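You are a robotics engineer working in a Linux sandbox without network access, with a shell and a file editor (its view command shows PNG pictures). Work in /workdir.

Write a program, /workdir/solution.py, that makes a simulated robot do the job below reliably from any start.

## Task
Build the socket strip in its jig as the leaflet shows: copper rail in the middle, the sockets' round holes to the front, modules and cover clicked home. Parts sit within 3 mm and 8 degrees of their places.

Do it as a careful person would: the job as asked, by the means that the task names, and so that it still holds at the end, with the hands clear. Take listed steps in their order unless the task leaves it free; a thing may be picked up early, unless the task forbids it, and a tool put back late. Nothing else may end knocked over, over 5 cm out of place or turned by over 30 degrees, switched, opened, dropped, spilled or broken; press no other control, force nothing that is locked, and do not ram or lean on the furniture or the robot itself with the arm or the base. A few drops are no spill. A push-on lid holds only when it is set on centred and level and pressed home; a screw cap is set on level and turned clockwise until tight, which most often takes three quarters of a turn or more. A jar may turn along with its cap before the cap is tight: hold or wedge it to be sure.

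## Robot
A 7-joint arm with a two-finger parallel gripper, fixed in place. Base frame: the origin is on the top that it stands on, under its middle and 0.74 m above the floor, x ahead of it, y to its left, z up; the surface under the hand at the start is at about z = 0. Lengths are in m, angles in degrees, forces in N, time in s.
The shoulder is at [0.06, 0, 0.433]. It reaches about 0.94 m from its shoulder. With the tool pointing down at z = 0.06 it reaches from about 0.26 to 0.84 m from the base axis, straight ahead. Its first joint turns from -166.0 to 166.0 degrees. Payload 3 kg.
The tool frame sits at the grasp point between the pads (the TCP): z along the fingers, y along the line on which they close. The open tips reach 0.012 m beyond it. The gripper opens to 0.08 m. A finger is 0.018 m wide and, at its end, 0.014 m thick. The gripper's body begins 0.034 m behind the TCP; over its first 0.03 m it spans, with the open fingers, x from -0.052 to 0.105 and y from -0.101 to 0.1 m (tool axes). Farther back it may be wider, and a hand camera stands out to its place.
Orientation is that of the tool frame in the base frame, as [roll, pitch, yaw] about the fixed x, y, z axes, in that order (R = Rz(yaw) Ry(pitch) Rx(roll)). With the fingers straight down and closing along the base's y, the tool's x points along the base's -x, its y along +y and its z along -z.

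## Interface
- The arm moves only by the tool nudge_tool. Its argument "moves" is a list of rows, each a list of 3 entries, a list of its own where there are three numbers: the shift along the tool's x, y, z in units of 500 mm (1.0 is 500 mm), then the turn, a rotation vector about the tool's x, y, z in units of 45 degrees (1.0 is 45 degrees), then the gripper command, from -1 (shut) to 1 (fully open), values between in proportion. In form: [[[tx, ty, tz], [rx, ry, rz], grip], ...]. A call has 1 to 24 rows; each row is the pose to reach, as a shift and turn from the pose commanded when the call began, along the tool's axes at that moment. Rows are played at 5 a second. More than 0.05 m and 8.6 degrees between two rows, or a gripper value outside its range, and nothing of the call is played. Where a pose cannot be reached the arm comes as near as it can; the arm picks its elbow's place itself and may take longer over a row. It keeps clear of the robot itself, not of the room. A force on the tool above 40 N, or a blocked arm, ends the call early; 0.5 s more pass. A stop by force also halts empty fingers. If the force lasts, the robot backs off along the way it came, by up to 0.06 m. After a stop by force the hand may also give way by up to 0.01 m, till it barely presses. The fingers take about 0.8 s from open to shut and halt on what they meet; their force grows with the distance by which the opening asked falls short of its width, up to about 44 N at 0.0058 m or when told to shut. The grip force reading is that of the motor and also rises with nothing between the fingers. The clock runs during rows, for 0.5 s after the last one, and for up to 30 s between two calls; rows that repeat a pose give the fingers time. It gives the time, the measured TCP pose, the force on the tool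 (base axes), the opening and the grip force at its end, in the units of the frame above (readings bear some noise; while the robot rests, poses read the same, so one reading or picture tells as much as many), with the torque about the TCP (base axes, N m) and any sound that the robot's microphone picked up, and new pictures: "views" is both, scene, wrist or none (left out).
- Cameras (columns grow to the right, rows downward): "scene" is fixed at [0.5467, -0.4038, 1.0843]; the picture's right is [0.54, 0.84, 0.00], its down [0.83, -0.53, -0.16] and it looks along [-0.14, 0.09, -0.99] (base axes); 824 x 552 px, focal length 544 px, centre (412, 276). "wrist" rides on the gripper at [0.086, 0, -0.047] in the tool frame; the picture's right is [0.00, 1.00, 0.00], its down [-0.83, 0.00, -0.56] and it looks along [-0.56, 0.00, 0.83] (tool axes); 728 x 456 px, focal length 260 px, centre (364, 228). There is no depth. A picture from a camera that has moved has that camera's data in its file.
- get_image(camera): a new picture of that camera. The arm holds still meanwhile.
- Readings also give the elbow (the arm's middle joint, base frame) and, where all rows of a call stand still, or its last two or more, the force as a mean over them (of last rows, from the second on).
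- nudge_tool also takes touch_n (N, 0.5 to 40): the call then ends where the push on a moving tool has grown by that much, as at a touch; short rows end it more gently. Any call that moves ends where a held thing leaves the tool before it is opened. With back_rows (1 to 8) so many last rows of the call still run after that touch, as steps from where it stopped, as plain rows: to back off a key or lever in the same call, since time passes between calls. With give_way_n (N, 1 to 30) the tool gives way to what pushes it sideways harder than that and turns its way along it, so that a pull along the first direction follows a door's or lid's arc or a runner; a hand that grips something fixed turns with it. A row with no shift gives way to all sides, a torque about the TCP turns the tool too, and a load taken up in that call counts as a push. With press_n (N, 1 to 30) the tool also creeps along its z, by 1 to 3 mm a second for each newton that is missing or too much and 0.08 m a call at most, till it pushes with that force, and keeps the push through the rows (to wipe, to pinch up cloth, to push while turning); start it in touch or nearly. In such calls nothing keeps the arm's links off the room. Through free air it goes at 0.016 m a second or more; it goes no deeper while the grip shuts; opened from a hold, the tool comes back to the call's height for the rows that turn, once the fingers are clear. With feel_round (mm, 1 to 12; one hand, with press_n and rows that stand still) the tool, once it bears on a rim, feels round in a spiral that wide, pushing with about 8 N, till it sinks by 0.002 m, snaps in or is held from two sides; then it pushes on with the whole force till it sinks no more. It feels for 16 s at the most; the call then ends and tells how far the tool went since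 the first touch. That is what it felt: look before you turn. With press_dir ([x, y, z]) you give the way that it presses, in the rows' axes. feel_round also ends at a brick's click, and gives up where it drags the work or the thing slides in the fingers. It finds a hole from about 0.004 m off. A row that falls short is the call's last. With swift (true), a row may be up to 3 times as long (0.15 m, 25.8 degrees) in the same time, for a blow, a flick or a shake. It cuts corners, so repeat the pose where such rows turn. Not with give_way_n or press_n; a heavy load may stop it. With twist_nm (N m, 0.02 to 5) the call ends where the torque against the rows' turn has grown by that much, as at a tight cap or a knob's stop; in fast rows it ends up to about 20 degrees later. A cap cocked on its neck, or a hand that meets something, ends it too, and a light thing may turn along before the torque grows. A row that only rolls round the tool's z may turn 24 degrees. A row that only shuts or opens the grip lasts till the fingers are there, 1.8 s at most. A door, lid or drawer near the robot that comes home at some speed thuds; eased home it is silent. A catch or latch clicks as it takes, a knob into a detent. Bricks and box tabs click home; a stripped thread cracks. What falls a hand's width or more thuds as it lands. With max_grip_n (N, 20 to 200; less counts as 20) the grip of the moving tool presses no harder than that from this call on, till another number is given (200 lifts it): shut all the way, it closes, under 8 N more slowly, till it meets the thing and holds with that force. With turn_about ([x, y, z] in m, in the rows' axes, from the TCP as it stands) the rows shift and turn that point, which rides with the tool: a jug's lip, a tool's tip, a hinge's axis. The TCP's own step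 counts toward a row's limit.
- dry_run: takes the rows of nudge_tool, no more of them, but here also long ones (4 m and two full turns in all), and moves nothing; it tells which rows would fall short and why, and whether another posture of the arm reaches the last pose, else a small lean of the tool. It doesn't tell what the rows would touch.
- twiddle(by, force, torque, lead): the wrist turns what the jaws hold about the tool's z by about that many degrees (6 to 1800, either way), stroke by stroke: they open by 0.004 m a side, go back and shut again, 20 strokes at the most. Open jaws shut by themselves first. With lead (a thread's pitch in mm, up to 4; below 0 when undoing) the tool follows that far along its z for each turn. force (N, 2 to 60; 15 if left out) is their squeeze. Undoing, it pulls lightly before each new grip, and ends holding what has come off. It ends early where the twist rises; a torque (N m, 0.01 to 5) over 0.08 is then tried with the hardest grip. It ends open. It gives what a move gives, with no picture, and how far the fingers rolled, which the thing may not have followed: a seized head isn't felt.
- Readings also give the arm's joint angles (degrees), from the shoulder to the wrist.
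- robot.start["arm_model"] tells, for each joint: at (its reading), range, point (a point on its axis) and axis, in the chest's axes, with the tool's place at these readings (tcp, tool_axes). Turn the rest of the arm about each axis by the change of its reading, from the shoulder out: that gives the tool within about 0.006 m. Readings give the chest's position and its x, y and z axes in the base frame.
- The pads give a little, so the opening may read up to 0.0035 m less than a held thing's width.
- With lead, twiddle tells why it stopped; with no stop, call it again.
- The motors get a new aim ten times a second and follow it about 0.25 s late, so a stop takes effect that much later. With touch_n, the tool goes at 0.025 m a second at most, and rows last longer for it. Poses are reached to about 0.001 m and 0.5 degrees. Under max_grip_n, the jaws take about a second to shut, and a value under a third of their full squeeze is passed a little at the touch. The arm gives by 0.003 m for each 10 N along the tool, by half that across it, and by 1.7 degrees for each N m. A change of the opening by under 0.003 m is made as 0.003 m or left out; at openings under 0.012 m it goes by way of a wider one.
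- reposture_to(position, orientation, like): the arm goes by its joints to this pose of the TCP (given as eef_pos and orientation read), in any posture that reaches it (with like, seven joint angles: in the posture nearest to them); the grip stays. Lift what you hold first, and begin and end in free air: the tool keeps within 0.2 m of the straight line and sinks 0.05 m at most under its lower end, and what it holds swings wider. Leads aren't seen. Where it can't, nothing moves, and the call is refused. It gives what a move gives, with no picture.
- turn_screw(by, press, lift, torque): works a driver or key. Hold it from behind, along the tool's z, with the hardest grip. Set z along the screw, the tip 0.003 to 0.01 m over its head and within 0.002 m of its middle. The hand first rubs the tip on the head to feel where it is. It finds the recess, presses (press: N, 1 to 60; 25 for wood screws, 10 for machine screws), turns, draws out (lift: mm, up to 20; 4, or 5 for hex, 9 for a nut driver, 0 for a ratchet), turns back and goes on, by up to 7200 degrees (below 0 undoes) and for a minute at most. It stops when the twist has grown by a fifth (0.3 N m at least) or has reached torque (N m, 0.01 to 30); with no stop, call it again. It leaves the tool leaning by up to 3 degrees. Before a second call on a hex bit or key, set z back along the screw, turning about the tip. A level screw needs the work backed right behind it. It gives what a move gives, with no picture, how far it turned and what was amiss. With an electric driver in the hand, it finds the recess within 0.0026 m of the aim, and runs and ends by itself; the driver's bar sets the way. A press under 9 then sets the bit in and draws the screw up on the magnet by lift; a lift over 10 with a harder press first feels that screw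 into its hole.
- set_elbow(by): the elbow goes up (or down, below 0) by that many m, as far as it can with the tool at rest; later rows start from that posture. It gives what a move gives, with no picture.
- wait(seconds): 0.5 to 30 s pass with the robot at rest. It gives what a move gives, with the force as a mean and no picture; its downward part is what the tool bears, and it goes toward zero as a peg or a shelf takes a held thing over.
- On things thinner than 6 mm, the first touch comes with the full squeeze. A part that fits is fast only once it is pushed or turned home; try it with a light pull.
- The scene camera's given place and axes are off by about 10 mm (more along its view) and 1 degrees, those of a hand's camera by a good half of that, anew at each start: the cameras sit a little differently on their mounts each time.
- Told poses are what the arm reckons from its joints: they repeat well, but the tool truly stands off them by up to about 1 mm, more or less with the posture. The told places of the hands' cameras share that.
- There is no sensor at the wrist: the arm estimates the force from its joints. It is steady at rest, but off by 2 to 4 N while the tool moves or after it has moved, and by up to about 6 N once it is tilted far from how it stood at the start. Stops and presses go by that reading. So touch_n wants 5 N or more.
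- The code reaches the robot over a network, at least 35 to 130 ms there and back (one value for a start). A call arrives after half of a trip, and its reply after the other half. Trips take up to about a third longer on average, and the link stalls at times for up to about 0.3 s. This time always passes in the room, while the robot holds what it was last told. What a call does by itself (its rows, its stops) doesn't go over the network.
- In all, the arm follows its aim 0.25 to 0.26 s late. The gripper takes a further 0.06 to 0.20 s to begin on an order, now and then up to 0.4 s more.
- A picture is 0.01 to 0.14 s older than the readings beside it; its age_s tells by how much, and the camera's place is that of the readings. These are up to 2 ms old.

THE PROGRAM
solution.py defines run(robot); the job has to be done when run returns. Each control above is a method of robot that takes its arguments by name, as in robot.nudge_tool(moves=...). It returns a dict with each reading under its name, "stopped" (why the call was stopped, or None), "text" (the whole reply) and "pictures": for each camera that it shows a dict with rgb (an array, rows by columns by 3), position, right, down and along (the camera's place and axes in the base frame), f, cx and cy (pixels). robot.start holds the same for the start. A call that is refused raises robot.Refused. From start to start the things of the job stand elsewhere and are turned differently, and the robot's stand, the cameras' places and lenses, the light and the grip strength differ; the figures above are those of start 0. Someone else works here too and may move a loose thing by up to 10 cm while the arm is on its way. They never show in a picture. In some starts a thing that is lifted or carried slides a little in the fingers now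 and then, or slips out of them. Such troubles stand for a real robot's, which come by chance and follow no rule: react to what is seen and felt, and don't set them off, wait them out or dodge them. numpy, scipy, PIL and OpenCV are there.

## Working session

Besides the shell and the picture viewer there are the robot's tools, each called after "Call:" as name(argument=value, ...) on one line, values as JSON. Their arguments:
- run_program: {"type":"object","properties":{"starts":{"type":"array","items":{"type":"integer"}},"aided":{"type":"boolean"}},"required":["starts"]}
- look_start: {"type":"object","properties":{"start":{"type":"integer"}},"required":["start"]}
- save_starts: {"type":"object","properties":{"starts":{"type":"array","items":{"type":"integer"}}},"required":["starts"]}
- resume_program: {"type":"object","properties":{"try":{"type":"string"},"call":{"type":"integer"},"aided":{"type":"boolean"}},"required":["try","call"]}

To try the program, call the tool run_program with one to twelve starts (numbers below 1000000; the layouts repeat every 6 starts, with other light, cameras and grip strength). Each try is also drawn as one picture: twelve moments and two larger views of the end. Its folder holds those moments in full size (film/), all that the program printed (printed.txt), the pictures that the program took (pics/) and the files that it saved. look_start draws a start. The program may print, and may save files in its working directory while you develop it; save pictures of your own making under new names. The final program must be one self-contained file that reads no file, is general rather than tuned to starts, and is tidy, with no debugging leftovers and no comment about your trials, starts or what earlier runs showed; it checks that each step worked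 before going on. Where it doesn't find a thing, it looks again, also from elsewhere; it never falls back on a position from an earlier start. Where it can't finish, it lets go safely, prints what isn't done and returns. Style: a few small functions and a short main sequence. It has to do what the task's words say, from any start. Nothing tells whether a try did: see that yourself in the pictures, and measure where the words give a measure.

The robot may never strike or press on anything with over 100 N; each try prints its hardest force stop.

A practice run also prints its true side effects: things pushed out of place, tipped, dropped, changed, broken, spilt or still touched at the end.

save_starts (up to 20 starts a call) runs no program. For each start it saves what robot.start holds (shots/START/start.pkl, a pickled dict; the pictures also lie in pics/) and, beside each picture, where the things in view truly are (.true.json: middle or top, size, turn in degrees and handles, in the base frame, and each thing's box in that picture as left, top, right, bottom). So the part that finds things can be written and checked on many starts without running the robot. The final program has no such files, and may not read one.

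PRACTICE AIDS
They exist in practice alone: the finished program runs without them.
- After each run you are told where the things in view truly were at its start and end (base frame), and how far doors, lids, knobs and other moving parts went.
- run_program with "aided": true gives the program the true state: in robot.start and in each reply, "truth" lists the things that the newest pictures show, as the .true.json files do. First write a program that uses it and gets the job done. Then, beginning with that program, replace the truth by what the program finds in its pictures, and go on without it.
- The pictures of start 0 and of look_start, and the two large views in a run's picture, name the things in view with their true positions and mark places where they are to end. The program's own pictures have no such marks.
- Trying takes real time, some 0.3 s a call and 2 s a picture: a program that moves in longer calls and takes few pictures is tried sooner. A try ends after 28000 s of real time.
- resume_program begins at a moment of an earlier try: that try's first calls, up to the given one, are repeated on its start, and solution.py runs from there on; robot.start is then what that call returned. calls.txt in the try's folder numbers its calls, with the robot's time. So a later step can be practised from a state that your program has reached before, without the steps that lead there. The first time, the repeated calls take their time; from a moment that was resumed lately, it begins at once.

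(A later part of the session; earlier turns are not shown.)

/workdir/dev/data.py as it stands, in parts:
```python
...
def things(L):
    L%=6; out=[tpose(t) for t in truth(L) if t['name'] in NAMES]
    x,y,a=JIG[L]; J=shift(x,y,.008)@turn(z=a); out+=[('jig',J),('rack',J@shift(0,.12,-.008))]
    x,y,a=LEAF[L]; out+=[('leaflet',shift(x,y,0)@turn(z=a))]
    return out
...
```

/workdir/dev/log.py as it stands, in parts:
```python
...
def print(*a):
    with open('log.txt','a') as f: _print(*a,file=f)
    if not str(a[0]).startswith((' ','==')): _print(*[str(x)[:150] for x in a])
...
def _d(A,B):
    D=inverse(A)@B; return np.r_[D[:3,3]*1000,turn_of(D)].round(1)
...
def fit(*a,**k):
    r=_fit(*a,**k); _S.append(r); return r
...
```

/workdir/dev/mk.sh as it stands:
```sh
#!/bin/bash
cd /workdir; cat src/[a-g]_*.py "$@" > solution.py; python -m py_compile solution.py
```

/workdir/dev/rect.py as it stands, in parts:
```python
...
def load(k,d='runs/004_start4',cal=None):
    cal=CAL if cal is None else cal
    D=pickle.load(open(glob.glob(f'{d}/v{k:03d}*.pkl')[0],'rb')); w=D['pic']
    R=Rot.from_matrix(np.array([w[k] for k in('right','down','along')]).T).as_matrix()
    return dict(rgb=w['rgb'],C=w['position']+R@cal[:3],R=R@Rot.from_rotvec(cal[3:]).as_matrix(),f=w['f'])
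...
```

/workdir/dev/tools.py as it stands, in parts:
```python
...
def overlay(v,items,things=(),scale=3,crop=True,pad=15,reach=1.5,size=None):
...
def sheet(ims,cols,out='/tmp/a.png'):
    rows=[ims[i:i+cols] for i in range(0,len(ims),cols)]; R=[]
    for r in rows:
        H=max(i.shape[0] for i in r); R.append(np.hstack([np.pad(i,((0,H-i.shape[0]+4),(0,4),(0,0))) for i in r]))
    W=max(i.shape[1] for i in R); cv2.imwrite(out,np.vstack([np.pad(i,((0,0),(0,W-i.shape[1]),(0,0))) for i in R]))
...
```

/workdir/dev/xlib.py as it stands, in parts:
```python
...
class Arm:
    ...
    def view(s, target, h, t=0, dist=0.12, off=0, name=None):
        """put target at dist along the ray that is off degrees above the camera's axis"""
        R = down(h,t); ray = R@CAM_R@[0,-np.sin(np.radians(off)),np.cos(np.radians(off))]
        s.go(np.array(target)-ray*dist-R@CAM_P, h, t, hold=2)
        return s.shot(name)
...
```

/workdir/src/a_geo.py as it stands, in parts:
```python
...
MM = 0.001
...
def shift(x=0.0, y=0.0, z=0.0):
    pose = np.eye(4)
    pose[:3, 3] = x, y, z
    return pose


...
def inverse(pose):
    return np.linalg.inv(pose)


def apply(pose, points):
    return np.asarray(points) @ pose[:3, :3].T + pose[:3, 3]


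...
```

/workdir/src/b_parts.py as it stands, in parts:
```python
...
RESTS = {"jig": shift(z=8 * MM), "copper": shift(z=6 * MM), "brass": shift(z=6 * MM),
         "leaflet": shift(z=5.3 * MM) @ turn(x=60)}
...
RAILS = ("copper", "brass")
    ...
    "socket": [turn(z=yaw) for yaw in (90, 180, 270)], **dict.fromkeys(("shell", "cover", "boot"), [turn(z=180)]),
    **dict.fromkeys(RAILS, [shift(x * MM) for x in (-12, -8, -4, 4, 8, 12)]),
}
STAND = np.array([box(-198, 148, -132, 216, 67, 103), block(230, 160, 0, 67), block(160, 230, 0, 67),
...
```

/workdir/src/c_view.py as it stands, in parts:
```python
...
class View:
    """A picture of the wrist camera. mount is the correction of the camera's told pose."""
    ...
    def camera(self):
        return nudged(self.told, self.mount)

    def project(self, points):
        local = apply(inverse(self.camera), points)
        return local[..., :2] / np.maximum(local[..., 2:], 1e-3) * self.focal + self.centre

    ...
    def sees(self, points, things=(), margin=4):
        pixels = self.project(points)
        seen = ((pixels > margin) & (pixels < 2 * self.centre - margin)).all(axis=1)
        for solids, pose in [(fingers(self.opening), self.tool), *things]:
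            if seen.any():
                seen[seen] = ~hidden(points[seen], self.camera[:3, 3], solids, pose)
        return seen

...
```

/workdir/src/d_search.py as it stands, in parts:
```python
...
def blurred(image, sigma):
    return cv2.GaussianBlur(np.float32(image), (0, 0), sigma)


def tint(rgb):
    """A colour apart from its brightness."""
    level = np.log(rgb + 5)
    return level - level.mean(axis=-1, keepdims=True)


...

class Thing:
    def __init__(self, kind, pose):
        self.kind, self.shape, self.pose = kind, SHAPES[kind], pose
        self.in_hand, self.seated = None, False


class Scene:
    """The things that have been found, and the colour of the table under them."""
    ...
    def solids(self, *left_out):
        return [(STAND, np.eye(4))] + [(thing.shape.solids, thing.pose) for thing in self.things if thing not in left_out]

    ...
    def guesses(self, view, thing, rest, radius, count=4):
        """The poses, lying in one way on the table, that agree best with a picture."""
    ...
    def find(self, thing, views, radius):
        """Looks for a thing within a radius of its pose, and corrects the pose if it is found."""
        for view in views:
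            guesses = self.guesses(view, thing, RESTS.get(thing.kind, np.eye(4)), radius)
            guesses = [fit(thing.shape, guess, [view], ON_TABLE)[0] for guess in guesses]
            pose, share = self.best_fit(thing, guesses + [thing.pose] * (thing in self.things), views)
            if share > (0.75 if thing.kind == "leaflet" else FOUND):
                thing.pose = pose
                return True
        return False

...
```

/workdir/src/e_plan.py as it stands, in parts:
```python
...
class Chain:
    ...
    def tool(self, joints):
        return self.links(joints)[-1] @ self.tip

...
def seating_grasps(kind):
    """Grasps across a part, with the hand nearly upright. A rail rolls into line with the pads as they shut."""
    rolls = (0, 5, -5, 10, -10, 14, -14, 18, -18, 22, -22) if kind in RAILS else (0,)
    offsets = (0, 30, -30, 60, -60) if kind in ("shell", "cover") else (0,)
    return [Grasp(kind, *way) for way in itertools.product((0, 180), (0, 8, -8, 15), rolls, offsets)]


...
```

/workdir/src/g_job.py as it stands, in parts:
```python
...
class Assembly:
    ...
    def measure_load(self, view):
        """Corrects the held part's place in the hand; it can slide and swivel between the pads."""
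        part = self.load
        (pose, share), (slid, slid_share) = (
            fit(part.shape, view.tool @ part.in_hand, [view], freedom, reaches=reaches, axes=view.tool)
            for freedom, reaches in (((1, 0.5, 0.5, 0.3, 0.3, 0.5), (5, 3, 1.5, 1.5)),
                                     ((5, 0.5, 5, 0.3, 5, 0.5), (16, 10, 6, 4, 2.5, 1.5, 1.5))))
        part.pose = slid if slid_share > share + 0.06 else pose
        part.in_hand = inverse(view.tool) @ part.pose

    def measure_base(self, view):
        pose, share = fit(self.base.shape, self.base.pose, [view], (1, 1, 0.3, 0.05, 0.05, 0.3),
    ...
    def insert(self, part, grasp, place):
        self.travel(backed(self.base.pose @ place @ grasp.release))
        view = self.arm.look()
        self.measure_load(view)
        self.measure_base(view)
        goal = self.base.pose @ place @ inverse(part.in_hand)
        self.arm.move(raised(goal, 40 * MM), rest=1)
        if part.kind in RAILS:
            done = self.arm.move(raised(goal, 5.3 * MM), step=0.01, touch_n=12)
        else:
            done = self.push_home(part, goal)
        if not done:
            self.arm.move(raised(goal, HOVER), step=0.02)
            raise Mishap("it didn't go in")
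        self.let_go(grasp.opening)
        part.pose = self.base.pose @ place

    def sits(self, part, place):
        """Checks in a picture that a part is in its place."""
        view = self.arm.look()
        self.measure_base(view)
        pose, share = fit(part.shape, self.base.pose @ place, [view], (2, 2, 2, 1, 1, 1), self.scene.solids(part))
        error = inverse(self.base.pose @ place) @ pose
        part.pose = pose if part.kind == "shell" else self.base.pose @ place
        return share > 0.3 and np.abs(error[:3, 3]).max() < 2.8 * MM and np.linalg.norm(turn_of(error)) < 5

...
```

Call:
run_program(starts=[9], aided=true)

```text
start 9: the program ran to its end; ended at 358 s after 274 calls; force stops 0; side effects: strip socket3 is still touched; picture: runs/016_start9/film.png
truly, at the start (base frame, m): bottom shell middle [0.299, -0.324, 0.007], turned 3.0 degrees; brass rail middle [0.45, -0.08, 0.013], turned 0.0 degrees; copper rail middle [0.45, -0.05, 0.013], turned 0.0 degrees; brass rail middle [0.45, -0.11, 0.013], turned 0.0 degrees; cord boot middle [0.753, -0.107, 0.014], turned -20.0 degrees; socket module middle [0.057, -0.269, 0.018], turned 16.0 degrees; socket module middle [0.25, -0.034, 0.018], turned 13.0 degrees; switch module middle [0.736, -0.212, 0.019], turned -3.0 degrees; breaker module middle [0.788, -0.229, 0.02], turned -24.0 degrees; charger module middle [0.585, -0.096, 0.018], turned 35.0 degrees; surge module middle [0.659, -0.109, 0.018], turned 14.0 degrees; strip cover middle [0.704, -0.315, 0.016], turned 4.0 degrees
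truly, at the end (base frame, m): bottom shell middle [0.458, -0.199, 0.015], turned 0.0 degrees; brass rail middle [0.483, -0.214, 0.019], turned 0.0 degrees; copper rail middle [0.483, -0.199, 0.019], turned 0.0 degrees; brass rail middle [0.485, -0.185, 0.022], turned 0.0 degrees; cord boot middle [0.753, -0.107, 0.014], turned -20.0 degrees; socket module middle [0.46, -0.2, 0.031], turned 0.0 degrees; socket module middle [0.414, -0.199, 0.031], turned 0.0 degrees; socket module middle [0.507, -0.2, 0.175], turned 0.0 degrees; socket module middle [0.185, -0.089, 0.018], turned 4.0 degrees; switch module middle [0.736, -0.212, 0.019], turned -3.0 degrees; breaker module middle [0.788, -0.229, 0.02], turned -24.0 degrees; charger module middle [0.585, -0.096, 0.018], turned 35.0 degrees; surge module middle [0.659, -0.109, 0.018], turned 14.0 degrees; strip cover middle [0.704, -0.315, 0.016], turned 4.0 degrees; leaflet middle [0.514, 0.086, 0.133], turned 1.0 degrees
socket: it didn't go in
socket: it didn't go in
socket: it didn't go in
socket: it didn't go in
socket: it didn't go in
socket: it didn't go in
socket: it didn't go in
socket: it didn't go in
Not finished: the socket couldn't be put in.
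```

```bash
cd /workdir; cut -c1-170 runs/016_start9/log.txt | grep -v swing | sed -n 1,175p
```

```text
    move overviews [ 0.9  0.2 -0.5  0.1 -0.1  0. ] t1 F[0.4, 0.2, -1.2] w12.4 g0.0
  NOFIND jig [] (0.0,0.0,0.0) yaw 0.0 tilt 0.0  0s
  look v1 bias [-1.4 -0.5  0.2]
  find jig [0.65] (443.2,-203.4,8.0) yaw -0.4 tilt 0.0  1s
  look v2 bias [-1.1  0.3 -0.1]
  mount [1.4, -2.88, 1.17, 0.37, 0.08, -0.1] share 0.66 (449.1,-200.1,8.0) yaw -0.2 tilt 0.0
  find leaflet [0.95] (516.1,-11.6,5.3) yaw 0.9 tilt 60.0  1s
  look v3 bias [-0.6  0.2  0.3]
  look v4 bias [-1.2  0.   0.5]
  look v5 bias [-1.1  0.3  0.4]
  look v6 bias [-1.1 -0.1  0.2]
  look v7 bias [-1.1 -0.1  0.5]
  look v8 bias [-1.6 -0.1  0.3]
  mount [0.85, -3.15, 1.68, 0.32, 0.15, -0.41] share 0.67 (449.1,-199.4,8.0) yaw 0.1 tilt 0.0
  look v9 bias [-1.1  0.1  0.2]
  look v10 bias [-1.1 -0.1  0.2]
  look v11 bias [-1.2  0.2  0.6]
  find rack [0.49] (449.0,-79.9,-0.0) yaw 0.2 tilt 0.0  3s
  find cover [0.13, 0.43, 0.73] (703.5,-314.4,0.0) yaw 3.9 tilt 0.0  10s
  find shell [0.55] (289.1,-324.7,0.0) yaw 2.9 tilt 0.0  6s
  find socket [0.63] (55.9,-268.4,-0.0) yaw 16.5 tilt 0.0  3s
  find socket [0.6] (183.6,-88.4,-0.0) yaw 4.3 tilt 0.0  4s
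  find socket [0.57] (175.4,-238.9,-0.0) yaw -9.0 tilt 0.0  4s
  find socket [0.56] (248.9,-33.2,-0.0) yaw 12.5 tilt 0.0  4s
  find charger [0.62] (583.3,-95.8,-0.0) yaw 35.7 tilt 0.0  3s
  find surge [0.14, 0.66] (658.0,-108.6,0.0) yaw 14.7 tilt 0.0  3s
  find switch [0.0, 0.65] (735.6,-210.9,0.0) yaw -2.6 tilt 0.0  4s
  find breaker [0.0, 0.64] (786.7,-228.6,0.0) yaw -25.0 tilt 0.0  4s
  find boot [0.14, 0.57] (764.4,-110.2,0.0) yaw -19.0 tilt 0.0  7s
  rails [0.53, 0.52, 0.52] [('brass', '(449.1,-109.6,6.0) yaw 0.1 tilt 0.0'), ('brass', '(449.0,-79.6,6.0) yaw 0.1 tilt 0.0'), ('copper', '(449.0,-49.5,6.0) yaw 0.1 tilt 
== shell real 99s
  plan shell (289.1,-324.7,0.0) yaw 2.9 tilt 0.0 (180, 0, 0, 0)  0s
    move grip [-0.3 -0.1 -0.1 -0.  -0.  -0.6] t66 F[0.9, -0.7, 0.0] w79.6 g0.0
  look v12 bias [-1.1 -0.2  0.3]
  find shell [0.66] (289.6,-324.6,0.0) yaw 2.9 tilt 0.0 [ 0.5  0.1  0.   0.  -0.  -0. ] 2s
    move take [ 0.9 -0.3  0.4  0.1 -0.  -0.2] t69 F[1.3, -0.9, 0.1] w70.4 g0.1
    move take [ 0.5 -0.4  0.8  0.1 -0.  -0.2] t71 F[-0.1, -0.6, 0.2] w70.4 g0.0
    move grip [ 0.7 -0.3  0.8  0.1  0.   0.1] t73 F[1.2, 0.1, 0.3] w57.6 g37.7
    move take [0.1 0.1 0.2 0.1 0.  0.1] t74 F[-0.2, 0.6, -2.9] w57.6 g37.8
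  look v13 bias [-1.3  0.1  0.1]
  load [ 0.4 -0.2  0.6  0.1 -0.1 -0. ] [(0.65, [0.4, -0.2, 0.6, 0.1, -0.1, -0.0]), (0.65, [0.4, -0.2, 0.7, 0.1, -0.1, -0.0])]
  base [-0.  0.  0. -0.  0. -0.] 0.0
    move insert [ 1.  -0.4  0.4 -0.1 -0.1 -0.3] t78 F[-0.6, -0.2, -1.8] w57.6 g38.0
    move push_home [ 0.4  0.3  0.  -0.1 -0.1 -0.2] t80 F[0.5, 0.1, -1.0] w57.6 g38.2
    move push_home [ 0.4  0.1 -0.1  0.   0.  -0.2] t80 F[-0.4, 0.3, 0.1] w57.6 g38.0
    move push_home [ 0.4  0.  -2.1  0.   0.  -0.2] t81 F[-1.3, 1.1, 4.7] w57.6 g37.5
    move push_home [ 0.3  0.  -4.   0.  -0.1 -0.2] t82 F[-3.7, 0.8, 10.1] w57.6 g38.1
    move grip [ 0.3  0.  -4.  -0.1 -0.1 -0.2] t84 F[0.3, -0.1, -1.4] w70.8 g0.0
    move let_go [ 0.4 -0.   0.   0.  -0.1 -0.2] t85 F[2.0, -0.3, -1.0] w70.8 g0.0
  look v14 bias [-0.8 -0.2  0.3]
  base [ 0.4  0.  -0.1 -0.  -0.  -0. ] 0.72
  sits shell [-0.2 -0.2  0.1 -0.   0.   0.2] 0.67
== copper real 151s
  plan copper (449.0,-49.5,6.0) yaw 0.1 tilt 0.0 (180, 0, -18, 0)  0s
    move grip [-0.  -0.  -0.6 -0.1 -0.  -0. ] t89 F[1.2, 0.6, -0.5] w23.6 g0.0
  look v15 bias [-0.8  0.4  0.3]
  find copper [0.63] (449.1,-49.3,6.0) yaw 0.1 tilt 0.0 [ 0.1  0.2 -0.   0.   0.   0.1] 1s
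    move take [ 0.8  0.1  0.5 -0.  -0.  -0.3] t92 F[1.4, 1.0, 0.1] w13.6 g0.2
    move take [ 0.2 -0.3  0.4 -0.  -0.  -0.3] t94 F[0.4, -0.6, 0.8] w13.6 g0.1
    move grip [ 0.4 -1.2 -0.2  0.2 -0.1 -0.1] t96 F[0.0, -3.9, 0.6] w3.2 g37.2
    move take [ 0.5  0.1  0.8 -0.2  0.3 -0.2] t97 F[0.3, -0.6, -1.9] w3.2 g38.7
  look v16 bias [-0.9 -0.   0.4]
  load [ 0.6 -0.3  0.  -0.1  0.   0. ] [(0.6, [0.6, -0.3, 0.0, -0.1, 0.0, 0.0]), (0.61, [0.4, -0.3, -0.2, -0.1, 1.1, 0.0])]
  base [-0.1 -0.2  0.1 -0.   0.   0. ] 0.59
    move insert [ 0.7  0.6 -0.4 -0.1  0.  -0. ] t99 F[-0.8, 0.5, -0.1] w3.2 g37.4
    move insert [ 0.3  0.1 -0.2 -0.   0.  -0. ] t101 F[1.4, 0.0, -1.1] w3.2 g37.8
    move grip [ 0.4  0.1 -0.2 -0.   0.  -0. ] t103 F[1.6, -0.1, -0.8] w13.2 g0.1
    move let_go [ 0.3  1.1 -0.  -0.  -0.1 -0. ] t104 F[0.5, -0.4, -0.8] w13.2 g0.1
  look v17 bias [-0.8 -0.1  0.5]
  base [ 0.2 -0.   0.2 -0.  -0.   0. ] 0.56
  sits copper [-0.4  0.1  0.5 -0.4  0.   0. ] 0.58
== brass real 175s
  plan brass (449.1,-109.6,6.0) yaw 0.1 tilt 0.0 (180, 0, 0, 0)  0s
    move grip [ 0.  -0.2  0.1 -0.1  0.1  0. ] t107 F[1.2, 0.1, -0.3] w23.2 g0.1
  look v18 bias [-0.9  0.   0.3]
  find brass [0.64] (444.4,-109.6,6.0) yaw 0.1 tilt 0.0 [-4.8  0.  -0.   0.  -0.  -0. ] 1s
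    move take [-0.4 -0.2 -0.3 -0.1 -0.1  0.2] t109 F[1.4, 0.1, -0.8] w13.2 g0.0
    move take [-0.8  0.1 -0.5 -0.1 -0.   0.3] t112 F[1.1, -0.3, -0.6] w13.2 g0.1
    move grip [-0.8  0.1 -0.5 -0.1 -0.   0.2] t113 F[1.0, -0.3, -0.4] w3.2 g37.8
    move take [-0.2  0.3 -0.5 -0.1 -0.   0.2] t114 F[0.6, -1.5, -0.3] w3.2 g38.5
  look v19 bias [-1.  -0.2  0.2]
  load [ 0.3 -0.2  0.   0.  -0.   0. ] [(0.55, [0.3, -0.2, 0.0, 0.0, -0.0, 0.0]), (0.55, [0.5, -0.2, 1.0, 0.0, -0.5, 0.0])]
  base [-0.3  0.  -0.2  0.   0.  -0.1] 0.57
    move insert [ 0.5 -0.6 -0.1  0.1 -0.  -0.2] t118 F[0.5, -0.3, 0.0] w3.2 g38.0
    move insert [ 0.5 -0.6 -0.8  0.1 -0.2 -0.1] t120 F[-0.4, 0.4, -0.1] w3.2 g37.8
    move grip [ 0.4 -0.6 -0.5 -0.2  0.2 -0.1] t121 F[-0.4, 0.2, -0.4] w13.2 g0.1
    move let_go [ 0.2 -0.7 -0.4 -0.2  0.1 -0.1] t122 F[0.2, -0.2, -1.9] w13.2 g0.0
  look v20 bias [-1.  -0.1  0.6]
  base [ 0.1 -0.1  0.1  0.  -0.   0. ] 0.6
  sits brass [ 0.2 -0.4  1.   0.4  0.  -0.2] 0.52
== brass real 199s
  plan brass (449.0,-79.6,6.0) yaw 0.1 tilt 0.0 (180, 0, -5, 0)  0s
    move grip [ 0.1 -0.4  0.3 -0.4  0.5  0. ] t125 F[0.1, -0.7, -0.8] w23.2 g0.1
  look v21 bias [-0.9  0.   0.4]
  find brass [0.59] (449.2,-79.5,6.0) yaw 0.1 tilt 0.0 [0.2 0.1 0.  0.  0.  0. ] 1s
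    move take [ 0.6 -0.1  0.2  0.1 -0.1  0.2] t128 F[-0.1, -1.3, -0.3] w13.2 g0.0
    move take [ 0.  -0.1  0.3  0.1 -0.1  0.2] t130 F[0.3, -0.4, 0.2] w13.2 g0.1
    move grip [ 0.  -0.2  0.2  0.1 -0.1  0.2] t131 F[0.4, -0.4, 0.5] w3.2 g37.9
    move take [ 0.7  0.3  0.4  0.1 -0.1  0.2] t132 F[0.6, -0.7, -0.9] w3.2 g38.2
  look v22 bias [-0.8  0.5  0.2]
  load [ 0.  -0.2  0.1 -0.   0.   0.1] [(0.56, [0.0, -0.2, 0.1, -0.0, 0.0, 0.1]), (0.58, [-0.0, -0.2, 2.1, -0.1, 0.1, 0.1])]
  base [ 0.1  0.4  0.  -0.  -0.   0. ] 0.49
    move insert [ 0.1  1.   0.2  0.   0.  -0.1] t135 F[-0.2, -0.9, 0.4] w3.2 g37.9
    move insert [-0.3  0.3 -0.3  0.   0.1 -0.1] t137 F[2.0, -0.5, -1.4] w3.2 g37.9
    move grip [-0.3  0.3 -0.3  0.   0.1 -0.1] t138 F[2.1, -0.6, -1.1] w13.2 g0.0
    move let_go [-0.   0.5 -0.1  0.   0.1 -0.1] t139 F[0.7, -0.6, -1.6] w13.2 g0.1
  look v23 bias [-0.7 -0.2  0.3]
  base [-0.  -0.4  0.  -0.  -0.   0. ] 0.62
  sits brass [ 0.3  0.   1.3  0.   0.2 -0.1] 0.57
== socket real 220s
  plan socket (55.9,-268.4,-0.0) yaw 16.5 tilt 0.0 (90, 15, 0, 0) via 6s
    move grip [-0.1 -0.   0.1  0.1  0.1  0. ] t150 F[0.6, 0.2, 0.4] w65.6 g0.1
  look v24 bias [-0.8 -0.2  0.2]
  find socket [0.65] (56.1,-268.5,-0.0) yaw 16.5 tilt 0.0 [ 0.1 -0.2 -0.   0.   0.   0.1] 2s
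    move take [ 0.2  0.2 -0.8 -0.  -0.   0.1] t153 F[0.2, 0.9, -0.2] w55.6 g0.1
    move take [ 0.1  0.7 -0.4 -0.   0.1  0.1] t156 F[0.7, -0.2, 0.9] w55.6 g0.1
    move grip [-0.   0.8 -0.5  0.  -0.  -0.2] t157 F[1.2, -0.4, 1.1] w43.6 g37.3
    move take [ 0.3  0.4 -0.7  0.  -0.  -0.2] t158 F[0.3, -0.1, -0.3] w43.6 g37.2
    move set_down [ 1.5  0.3 -0.  -0.   0.1  0. ] t162 F[0.7, -0.2, 0.1] w43.6 g37.8
    move set_down [ 0.7  0.8 -1.1 -0.   0.1  0. ] t164 F[0.4, 0.0, 0.2] w43.6 g38.0 stopped=stopped in row 3: the force on the tool changed by as much as was asked; the c
    move grip [ 0.5 -0.5  0.   0.  -0.   0. ] t165 F[-0.1, 0.3, -0.3] w56.8 g0.1
    move let_go [ 0.8 -0.4  0.6  0.  -0.1  0. ] t166 F[1.3, -1.8, 1.7] w56.8 g0.1
  plan socket (290.4,-324.1,0.3) yaw 2.9 tilt 0.1 (180, 0, 0, 0)  0s
    move grip [ 0.  -0.   0.   0.  -0.   0.1] t171 F[-0.9, -0.7, -0.3] w67.6 g0.1
  look v25 bias [-1.   0.3  0.6]
  find socket [0.61] (289.5,-323.5,-0.0) yaw 2.9 tilt 0.0 [-0.8  0.7 -0.3 -0.1 -0.  -0. ] 2s
    move take [-0.3  0.4 -0.6 -0.1 -0.2 -0. ] t174 F[-0.9, -0.7, -0.7] w57.6 g0.1
    move take [ 0.1  0.5 -0.1  0.1  0.2 -0. ] t176 F[-0.5, -1.0, -0.8] w57.6 g0.1
    move grip [-0.   0.5 -0.2  0.2  0.2 -0. ] t178 F[-0.5, -1.2, -0.8] w45.2 g37.4
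    move take [-0.   0.7  0.1  0.2  0.2 -0. ] t179 F[1.4, -1.2, -0.8] w45.2 g37.8
  look v26 bias [-1.2  0.2  0.5]
  load [ 0.2 -0.2 -0.1  0.1 -0.1 -0. ] [(0.59, [0.2, -0.2, -0.1, 0.1, -0.1, -0.0]), (0.59, [0.3, -0.2, -0.1, 0.1, -0.1, -0.0])]
  base [-0.1  0.2 -0.1 -0.  -0.  -0.1] 0.8
    move insert [ 0.7 -0.1 -0.2 -0.  -0.  -0. ] t182 F[1.0, -1.2, -0.9] w45.2 g38.1
    move push_home [ 0.4 -0.2 -1.4 -0.  -0.  -0. ] t184 F[0.2, -0.2, 2.5] w45.2 g37.9
    move push_home [ 0.  -0.1 -2.4 -0.  -0.  -0. ] t185 F[-0.3, 0.2, 5.2] w45.2 g38.0
    move push_home [ 0.   0.  -3.2 -0.  -0.1 -0.1] t186 F[0.4, 2.4, 6.7] w45.2 g38.0
    move push_home [-0.2  0.  -4.5 -0.  -0.1 -0.1] t186 F[-0.7, 3.5, 11.4] w45.2 g37.8
    move push_home [ 0.  -0.3 -3.2 -0.  -0.2 -0.1] t187 F[1.2, 1.8, 6.8] w45.2 g38.1 heard=snap
    move grip [ 0.1 -0.3 -3.1 -0.  -0.1 -0.1] t189 F[1.1, -0.3, -0.9] w58.4 g0.0
    move let_go [ 0.7 -0.3  0.  -0.  -0.2 -0.1] t190 F[-0.4, -1.1, -0.8] w58.4 g0.0
  look v27 bias [-0.9 -0.3  0.6]
  base [-0.2 -0.5  0.   0.   0.  -0.1] 0.68
  sits socket [ 0.6  0.   0.2 -0.  -0.2  0.2] 0.62
== socket real 287s
  plan socket (175.4,-238.9,-0.0) yaw -9.0 tilt 0.0 (180, 8, 0, 0)  0s
    move grip [-0.7  0.3  0.6 -0.1  0.   0.5] t195 F[-0.1, -1.8, -0.5] w68.4 g0.1
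  look v28 bias [-1.   0.2  0.3]
  find socket [0.62] (175.2,-239.2,-0.0) yaw -9.1 tilt 0.0 [-0.1 -0.3 -0.   0.   0.  -0.1] 2s
    move take [ 0.6  0.1  0.   0.1 -0.  -0.3] t199 F[0.3, -1.4, -0.4] w58.4 g0.1
    move take [ 0.5 -0.  -0.3  0.2 -0.  -0.4] t201 F[0.8, 0.2, 1.0] w58.4 g0.0
    move grip [ 0.4 -0.  -0.3  0.2 -0.  -0.4] t203 F[0.8, 0.1, 0.9] w45.2 g37.5
    move take [ 0.5 -0.2 -0.7  0.1 -0.2 -0.4] t204 F[-0.2, -0.7, 0.9] w45.2 g37.8
  look v29 bias [-0.9  0.4  0.2]
  load [ 0.6 -0.2 -0.5  0.1  0.2 -0.1] [(0.56, [0.6, -0.2, -0.5, 0.1, 0.2, -0.1]), (0.57, [0.6, -0.2, -0.6, 0.1, 0.3, -0.1])]
  base [-0.   0.4 -0.   0.  -0.  -0. ] 0.8
    move insert [-0.5  0.1 -0.3  0.2 -0.   0.1] t209 F[0.5, -1.7, -0.8] w45.2 g37.3
    move push_home [-0.9  0.3 -2.1 -0.2 -0.3 -0. ] t211 F[-2.5, 0.7, 5.4] w45.2 g37.3
    move push_home [-0.7  0.2 -4.  -0.2 -0.4 -0. ] t212 F[-4.1, 1.7, 10.9] w45.2 g37.6
    move push_home [-1.1  0.1 -3.3 -0.2 -0.2 -0. ] t213 F[-1.7, 1.5, 8.4] w45.2 g38.0
    move push_home [-1.3 -0.1 -4.4 -0.2 -0.2 -0. ] t213 F[-2.1, 0.7, 10.9] w45.2 g37.9
    move push_home [-0.6 -0.1 -6.  -0.2 -0.2 -0.1] t214 F[-2.9, 0.8, 13.7] w45.2 g37.8
    move push_home [-0.6 -0.2 -6.1 -0.4 -0.5 -0.1] t215 F[-5.8, 2.5, 16.6] w45.2 g37.8
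    move push_home [-0.4 -0.3 -8.  -0.6 -0.5 -0.1] t216 F[-7.2, 3.5, 21.7] w45.2 g37.6
    move push_home [ 0.4 -0.5 -8.9 -0.6 -0.6 -0. ] t216 F[-7.8, 2.6, 24.9] w45.2 g37.9 heard=snap
    move grip [ 0.6 -0.7 -9.  -0.9 -0.8 -0. ] t219 F[0.3, -0.3, -1.3] w58.4 g0.1
    move let_go [-1.   0.2  0.5 -0.1 -0.2  0.1] t220 F[0.1, 0.3, -1.6] w58.4 g0.1
  look v30 bias [-1.4 -0.1  0.3]
  base [ 0.6 -0.7  0.   0.  -0.  -0.1] 0.64
  sits socket [ 0.5 -0.1  1.2  0.7 -2.2 -0.1] 0.67
== socket real 330s
  plan socket (248.9,-33.2,-0.0) yaw 12.5 tilt 0.0 (105, 35, 0, 10) via 4s
    move grip [ 0.1  0.  -0.  -0.  -0.   0. ] t229 F[0.3, -1.3, 0.0] w76.4 g0.1
  look v31 bias [-0.9 -0.3 -0. ]
  find socket [0.6] (249.0,-33.4,-0.0) yaw 12.7 tilt 0.0 [-0.  -0.3  0.   0.   0.   0.2] 2s
```

```bash
cd /workdir; cat > dev/ov.py <<'E'
exec(open('/workdir/dev/tools.py').read())
np.set_printoptions(suppress=True,linewidth=160)
def state(run,k):
    f=sorted(glob.glob(f'/workdir/runs/{run}*/v{int(k):03d}.pkl'))[0]; D=pickle.load(open(f,'rb'))
    v=View(D['pic'],D['width'],D['mount'].copy()); sc=Scene(); sc.bench=D['bench']; sc.load=None
    for kind,pose,ih,seated in D['things']:
        t=Thing(kind,pose); t.seated=seated; t.in_hand=ih; sc.things.append(t)
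        if ih is not None: t.pose=v.tool@ih; sc.load=t
    v.joints=D['joints']
    return v,sc
def raw(v,x0,y0,x1,y1,s):
    return cv2.resize(np.clip(v.rgb[y0:y1,x0:x1,::-1],0,255).astype(np.uint8),None,fx=s,fy=s,interpolation=cv2.INTER_CUBIC)
E
cat > /tmp/t2.py <<'E'
exec(open('/workdir/dev/ov.py').read())
ims=[]
v,sc=state('016',18); r=[t for t in sc.things if t.kind=='brass'][0]
for dx in (0,-4.8):
    ims.append(overlay(v,[(r.shape,r.pose@shift(dx*MM))],sc.solids(r),scale=3,pad=30))
for dx in range(-10,11,2):
    p,s=fit(r.shape,r.pose@shift(dx*MM),[v],(0,8,0,0,0,4),sc.solids(r)); print(dx,round(s,3))
v,sc=state('016',19); r=sc.load
ims.append(overlay(v,[(r.shape,r.pose)],scale=3,pad=30))
for dx in range(-10,11,2):
    p,s=fit(r.shape,r.pose@shift(dx*MM),[v],(0,.5,.5,0,0,.5)); print(dx,round(s,3))
sheet(ims,3)
E
OMP_NUM_THREADS=1 python /tmp/t2.py
```

```text
-10 0.623
-8 0.655
-6 0.639
-4 0.608
-2 0.595
0 0.604
2 0.597
4 0.582
6 0.571
8 0.58
10 0.58
-10 0.539
-8 0.549
-6 0.562
-4 0.566
-2 0.559
0 0.542
2 0.547
4 0.545
6 0.519
8 0.486
10 0.478
```

View /tmp/a.png

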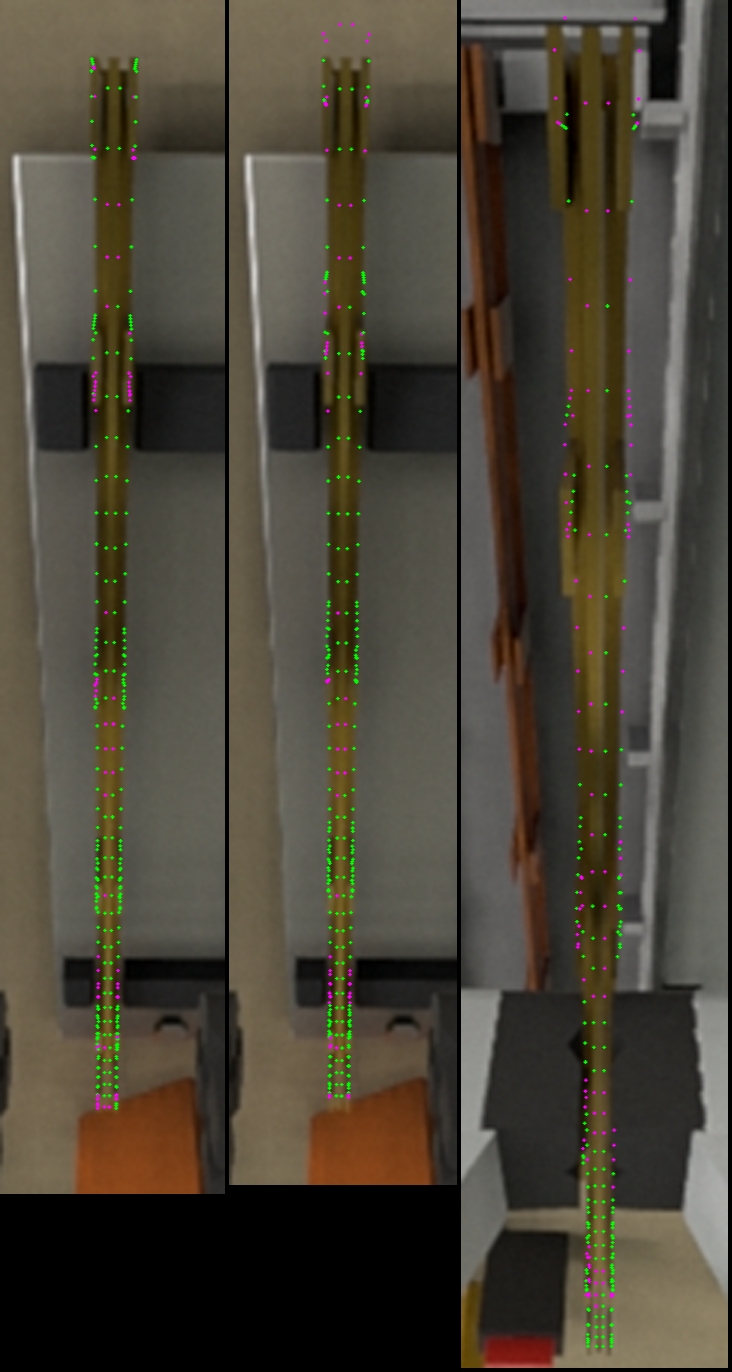

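```bash
cd /workdir; python - <<'E'
p='src/b_parts.py'; s=open(p).read()
s=s.replace("""    **dict.fromkeys(RAILS, [shift(x * MM) for x in (-12, -8, -4, 4, 8, 12)]),
""","")
open(p,'w').write(s)
p='src/e_plan.py'; s=open(p).read()
s=s.replace("""    offsets = (0, 30, -30, 60, -60) if kind in ("shell", "cover") else (0,)
""","""    offsets = (-25,) if kind in RAILS else (0, 30, -30, 60, -60) if kind in ("shell", "cover") else (0,)
""")
s=s.replace('''A rail rolls into line with the pads as they shut."""''','''A rail is held off its middle, so
    that the camera sees its end, and it rolls into line with the pads as they shut."""''')
open(p,'w').write(s)
p='src/d_search.py'; s=open(p).read()
s=s.replace('''class Thing:''','''def slid_to_end(view, pose):
    """A rail's pose, slid along it to where its colour ends on the camera's side; its edges don't tell that."""
    side = np.sign(apply(inverse(pose), view.camera[:3, 3])[0])
    places = np.arange(60, 130, 0.25) * side
    foot = apply(pose, np.outer(places, [MM, 0, 0]))
    places, foot = (row[view.sees(foot, margin=1)] for row in (places, foot))
    if len(places) < 120:
        return pose
    tints = tint(cv2.remap(blurred(view.rgb, 1), np.float32([view.project(foot)]), None, cv2.INTER_LINEAR)[0])
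    unlike = np.linalg.norm(tints - np.median(tints[:60], axis=0), axis=1)
    end = places[np.argmin(np.cumsum(unlike - np.median(unlike[-20:]) / 2))]
    return pose @ shift((end - 97.5 * side) * MM)


class Thing:''')
s=s.replace("""            guesses = self.guesses(view, thing, RESTS.get(thing.kind, np.eye(4)), radius)
""","""            guesses = self.guesses(view, thing, RESTS.get(thing.kind, np.eye(4)), radius) * (thing.kind not in RAILS)
""")
open(p,'w').write(s)
p='src/g_job.py'; s=open(p).read()
s=s.replace("""        part.in_hand = inverse(view.tool) @ part.pose

""","""        if part.kind in RAILS:
            part.pose = slid_to_end(view, pose)
        part.in_hand = inverse(view.tool) @ part.pose

""")
s=s.replace("""        error = inverse(self.base.pose @ place) @ pose
""","""        error = inverse(self.base.pose @ place) @ (slid_to_end(view, pose) if part.kind in RAILS else pose)
""")
open(p,'w').write(s)
p='dev/log.py'; s=open(p).read()
s+='''_ste=slid_to_end
def slid_to_end(v,P):
    r=_ste(v,P); print('  end',_d(P,r)[0]); return r
'''
open(p,'w').write(s)
E
dev/mk.sh dev/log.py
```

```text
(no output)
```

Call:
run_program(starts=[12,13,14], aided=true)

```text
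start 12: the program ran to its end; ended at 355 s after 287 calls; force stops 1, the hardest at 40 N; side effects: strip socket2 is still touched; picture: runs/017_start12/film.png
truly, at the start (base frame, m): bottom shell middle [0.293, -0.337, 0.007], turned -3.0 degrees; brass rail middle [0.452, -0.079, 0.013], turned 0.0 degrees; copper rail middle [0.45, -0.05, 0.013], turned 0.0 degrees; brass rail middle [0.44, -0.109, 0.013], turned 0.0 degrees; cord boot middle [0.761, -0.023, 0.014], turned 35.0 degrees; socket module middle [0.2, -0.252, 0.018], turned 13.0 degrees; socket module middle [0.05, -0.295, 0.018], turned -15.0 degrees; socket module middle [0.263, -0.102, 0.018], turned -14.0 degrees; socket module middle [0.117, -0.185, 0.018], turned 15.0 degrees; switch module middle [0.701, -0.204, 0.019], turned 0.0 degrees; breaker module middle [0.801, -0.166, 0.02], turned -24.0 degrees; charger module middle [0.561, -0.002, 0.018], turned 4.0 degrees; surge module middle [0.731, -0.147, 0.018], turned -11.0 degrees; strip cover middle [0.696, -0.313, 0.016], turned 6.0 degrees
truly, at the end (base frame, m): bottom shell middle [0.455, -0.199, 0.154], turned 0.0 degrees; brass rail middle [0.481, -0.214, 0.155], turned 0.0 degrees; copper rail middle [0.481, -0.2, 0.155], turned 0.0 degrees; brass rail middle [0.481, -0.185, 0.155], turned 0.0 degrees; cord boot middle [0.761, -0.023, 0.014], turned 35.0 degrees; socket module middle [0.2, -0.252, 0.018], turned 13.0 degrees; socket module middle [0.412, -0.199, 0.176], turned 0.0 degrees; socket module middle [0.263, -0.102, 0.018], turned -14.0 degrees; socket module middle [0.117, -0.185, 0.018], turned 15.0 degrees; switch module middle [0.701, -0.204, 0.019], turned 0.0 degrees; breaker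 module middle [0.801, -0.166, 0.02], turned -24.0 degrees; charger module middle [0.561, -0.002, 0.018], turned 4.0 degrees; surge module middle [0.731, -0.147, 0.018], turned -11.0 degrees; strip cover middle [0.696, -0.313, 0.016], turned 6.0 degrees; leaflet middle [0.543, 0.142, 0.133], turned 1.0 degrees
brass: it didn't go in
brass: it didn't go in
brass: it didn't go in
brass: it didn't go in
brass: it didn't go in
brass: it didn't go in
brass: it didn't go in
brass: it didn't go in
brass: it didn't go in
socket: it didn't go in
socket: it didn't go in
socket: it didn't go in
socket: it didn't go in
socket: it didn't go in
socket: it didn't go in
socket: it didn't go in
socket: it didn't go in
socket: it didn't go in
socket: it didn't go in
Not finished: the socket couldn't be put in.

start 13: the program ran to its end; ended at 118 s after 55 calls; force stops 0; side effects: none; picture: runs/017_start13/film.png
truly, at the start (base frame, m): bottom shell middle [0.3, -0.685, 0.007], turned 91.0 degrees; brass rail middle [0.08, -0.45, 0.013], turned 90.0 degrees; copper rail middle [0.05, -0.45, 0.013], turned 90.0 degrees; brass rail middle [0.11, -0.45, 0.013], turned 90.0 degrees; cord boot middle [0.133, -0.191, 0.014], turned 115.0 degrees; socket module middle [0.179, -0.705, 0.018], turned 91.0 degrees; socket module middle [0.201, -0.776, 0.018], turned 92.0 degrees; socket module middle [0.043, -0.643, 0.018], turned 67.0 degrees; socket module middle [0.112, -0.792, 0.018], turned 72.0 degrees; switch module middle [0.212, -0.14, 0.019], turned 114.0 degrees; breaker module middle [0.278, -0.236, 0.02], turned 60.0 degrees; charger module middle [-0.004, -0.37, 0.018], turned 107.0 degrees; surge module middle [0.03, -0.22, 0.018], turned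 95.0 degrees; strip cover middle [0.343, -0.268, 0.016], turned 90.0 degrees
truly, at the end (base frame, m): bottom shell middle [0.2, -0.442, 0.015], turned 90.0 degrees; brass rail middle [0.08, -0.45, 0.013], turned 90.0 degrees; copper rail middle [0.199, -0.417, 0.019], turned 90.0 degrees; brass rail middle [0.11, -0.45, 0.013], turned 90.0 degrees; cord boot middle [0.133, -0.191, 0.014], turned 115.0 degrees; socket module middle [0.179, -0.705, 0.018], turned 91.0 degrees; socket module middle [0.201, -0.776, 0.018], turned 92.0 degrees; socket module middle [0.043, -0.643, 0.018], turned 67.0 degrees; socket module middle [0.112, -0.792, 0.018], turned 72.0 degrees; switch module middle [0.212, -0.14, 0.019], turned 114.0 degrees; breaker module middle [0.278, -0.236, 0.02], turned 60.0 degrees; charger module middle [-0.004, -0.37, 0.018], turned 107.0 degrees; surge module middle [0.03, -0.22, 0.018], turned 95.0 degrees; strip cover middle [0.343, -0.268, 0.016], turned 90.0 degrees; leaflet middle [-0.159, -0.505, 0.133], turned 87.0 degrees
! sits copper [-0.3  0.4  0.8 -0.2  0.1  0. ] 0.55
Not finished: the copper isn't in its place.

start 14: the program ran to its end; ended at 597 s after 398 calls; force stops 0; side effects: none; picture: runs/017_start14/film.png
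truly, at the start (base frame, m): bottom shell middle [0.176, -0.364, 0.007], turned 2.0 degrees; brass rail middle [0.4, -0.13, 0.013], turned 0.0 degrees; copper rail middle [0.4, -0.1, 0.013], turned 0.0 degrees; brass rail middle [0.4, -0.16, 0.013], turned 0.0 degrees; cord boot middle [0.754, -0.121, 0.014], turned -6.0 degrees; socket module middle [0.13, -0.247, 0.018], turned -6.0 degrees; socket module middle [0.04, -0.205, 0.018], turned 8.0 degrees; socket module middle [0.256, -0.1, 0.018], turned 31.0 degrees; socket module middle [0.145, -0.152, 0.018], turned -6.0 degrees; switch module middle [0.684, -0.141, 0.019], turned 24.0 degrees; breaker module middle [0.759, -0.294, 0.02], turned 18.0 degrees; charger module middle [0.543, -0.143, 0.018], turned -8.0 degrees; surge module middle [0.658, -0.206, 0.018], turned -10.0 degrees; strip cover middle [0.609, -0.356, 0.016], turned 0.0 degrees; leaflet middle [0.421, 0.053, 0.133], turned 1.0 degrees
truly, at the end (base frame, m): bottom shell middle [0.408, -0.25, 0.015], turned 0.0 degrees; cord boot middle [0.233, -0.25, 0.026], turned 0.0 degrees; socket module middle [0.364, -0.25, 0.03], turned 0.0 degrees; socket module middle [0.457, -0.25, 0.03], turned 0.0 degrees; socket module middle [0.411, -0.25, 0.03], turned 0.0 degrees; socket module middle [0.502, -0.25, 0.03], turned -1.0 degrees; switch module middle [0.273, -0.25, 0.031], turned 0.0 degrees; breaker module middle [0.3, -0.25, 0.032], turned 0.0 degrees; charger module middle [0.547, -0.25, 0.03], turned 0.0 degrees; surge module middle [0.323, -0.25, 0.03], turned 0.0 degrees; strip cover middle [0.4, -0.25, 0.032], turned 0.0 degrees; leaflet middle [0.421, 0.053, 0.133], turned 1.0 degrees
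socket: it didn't go in
socket: it didn't go in
socket: it didn't go in
socket: it slipped out
```

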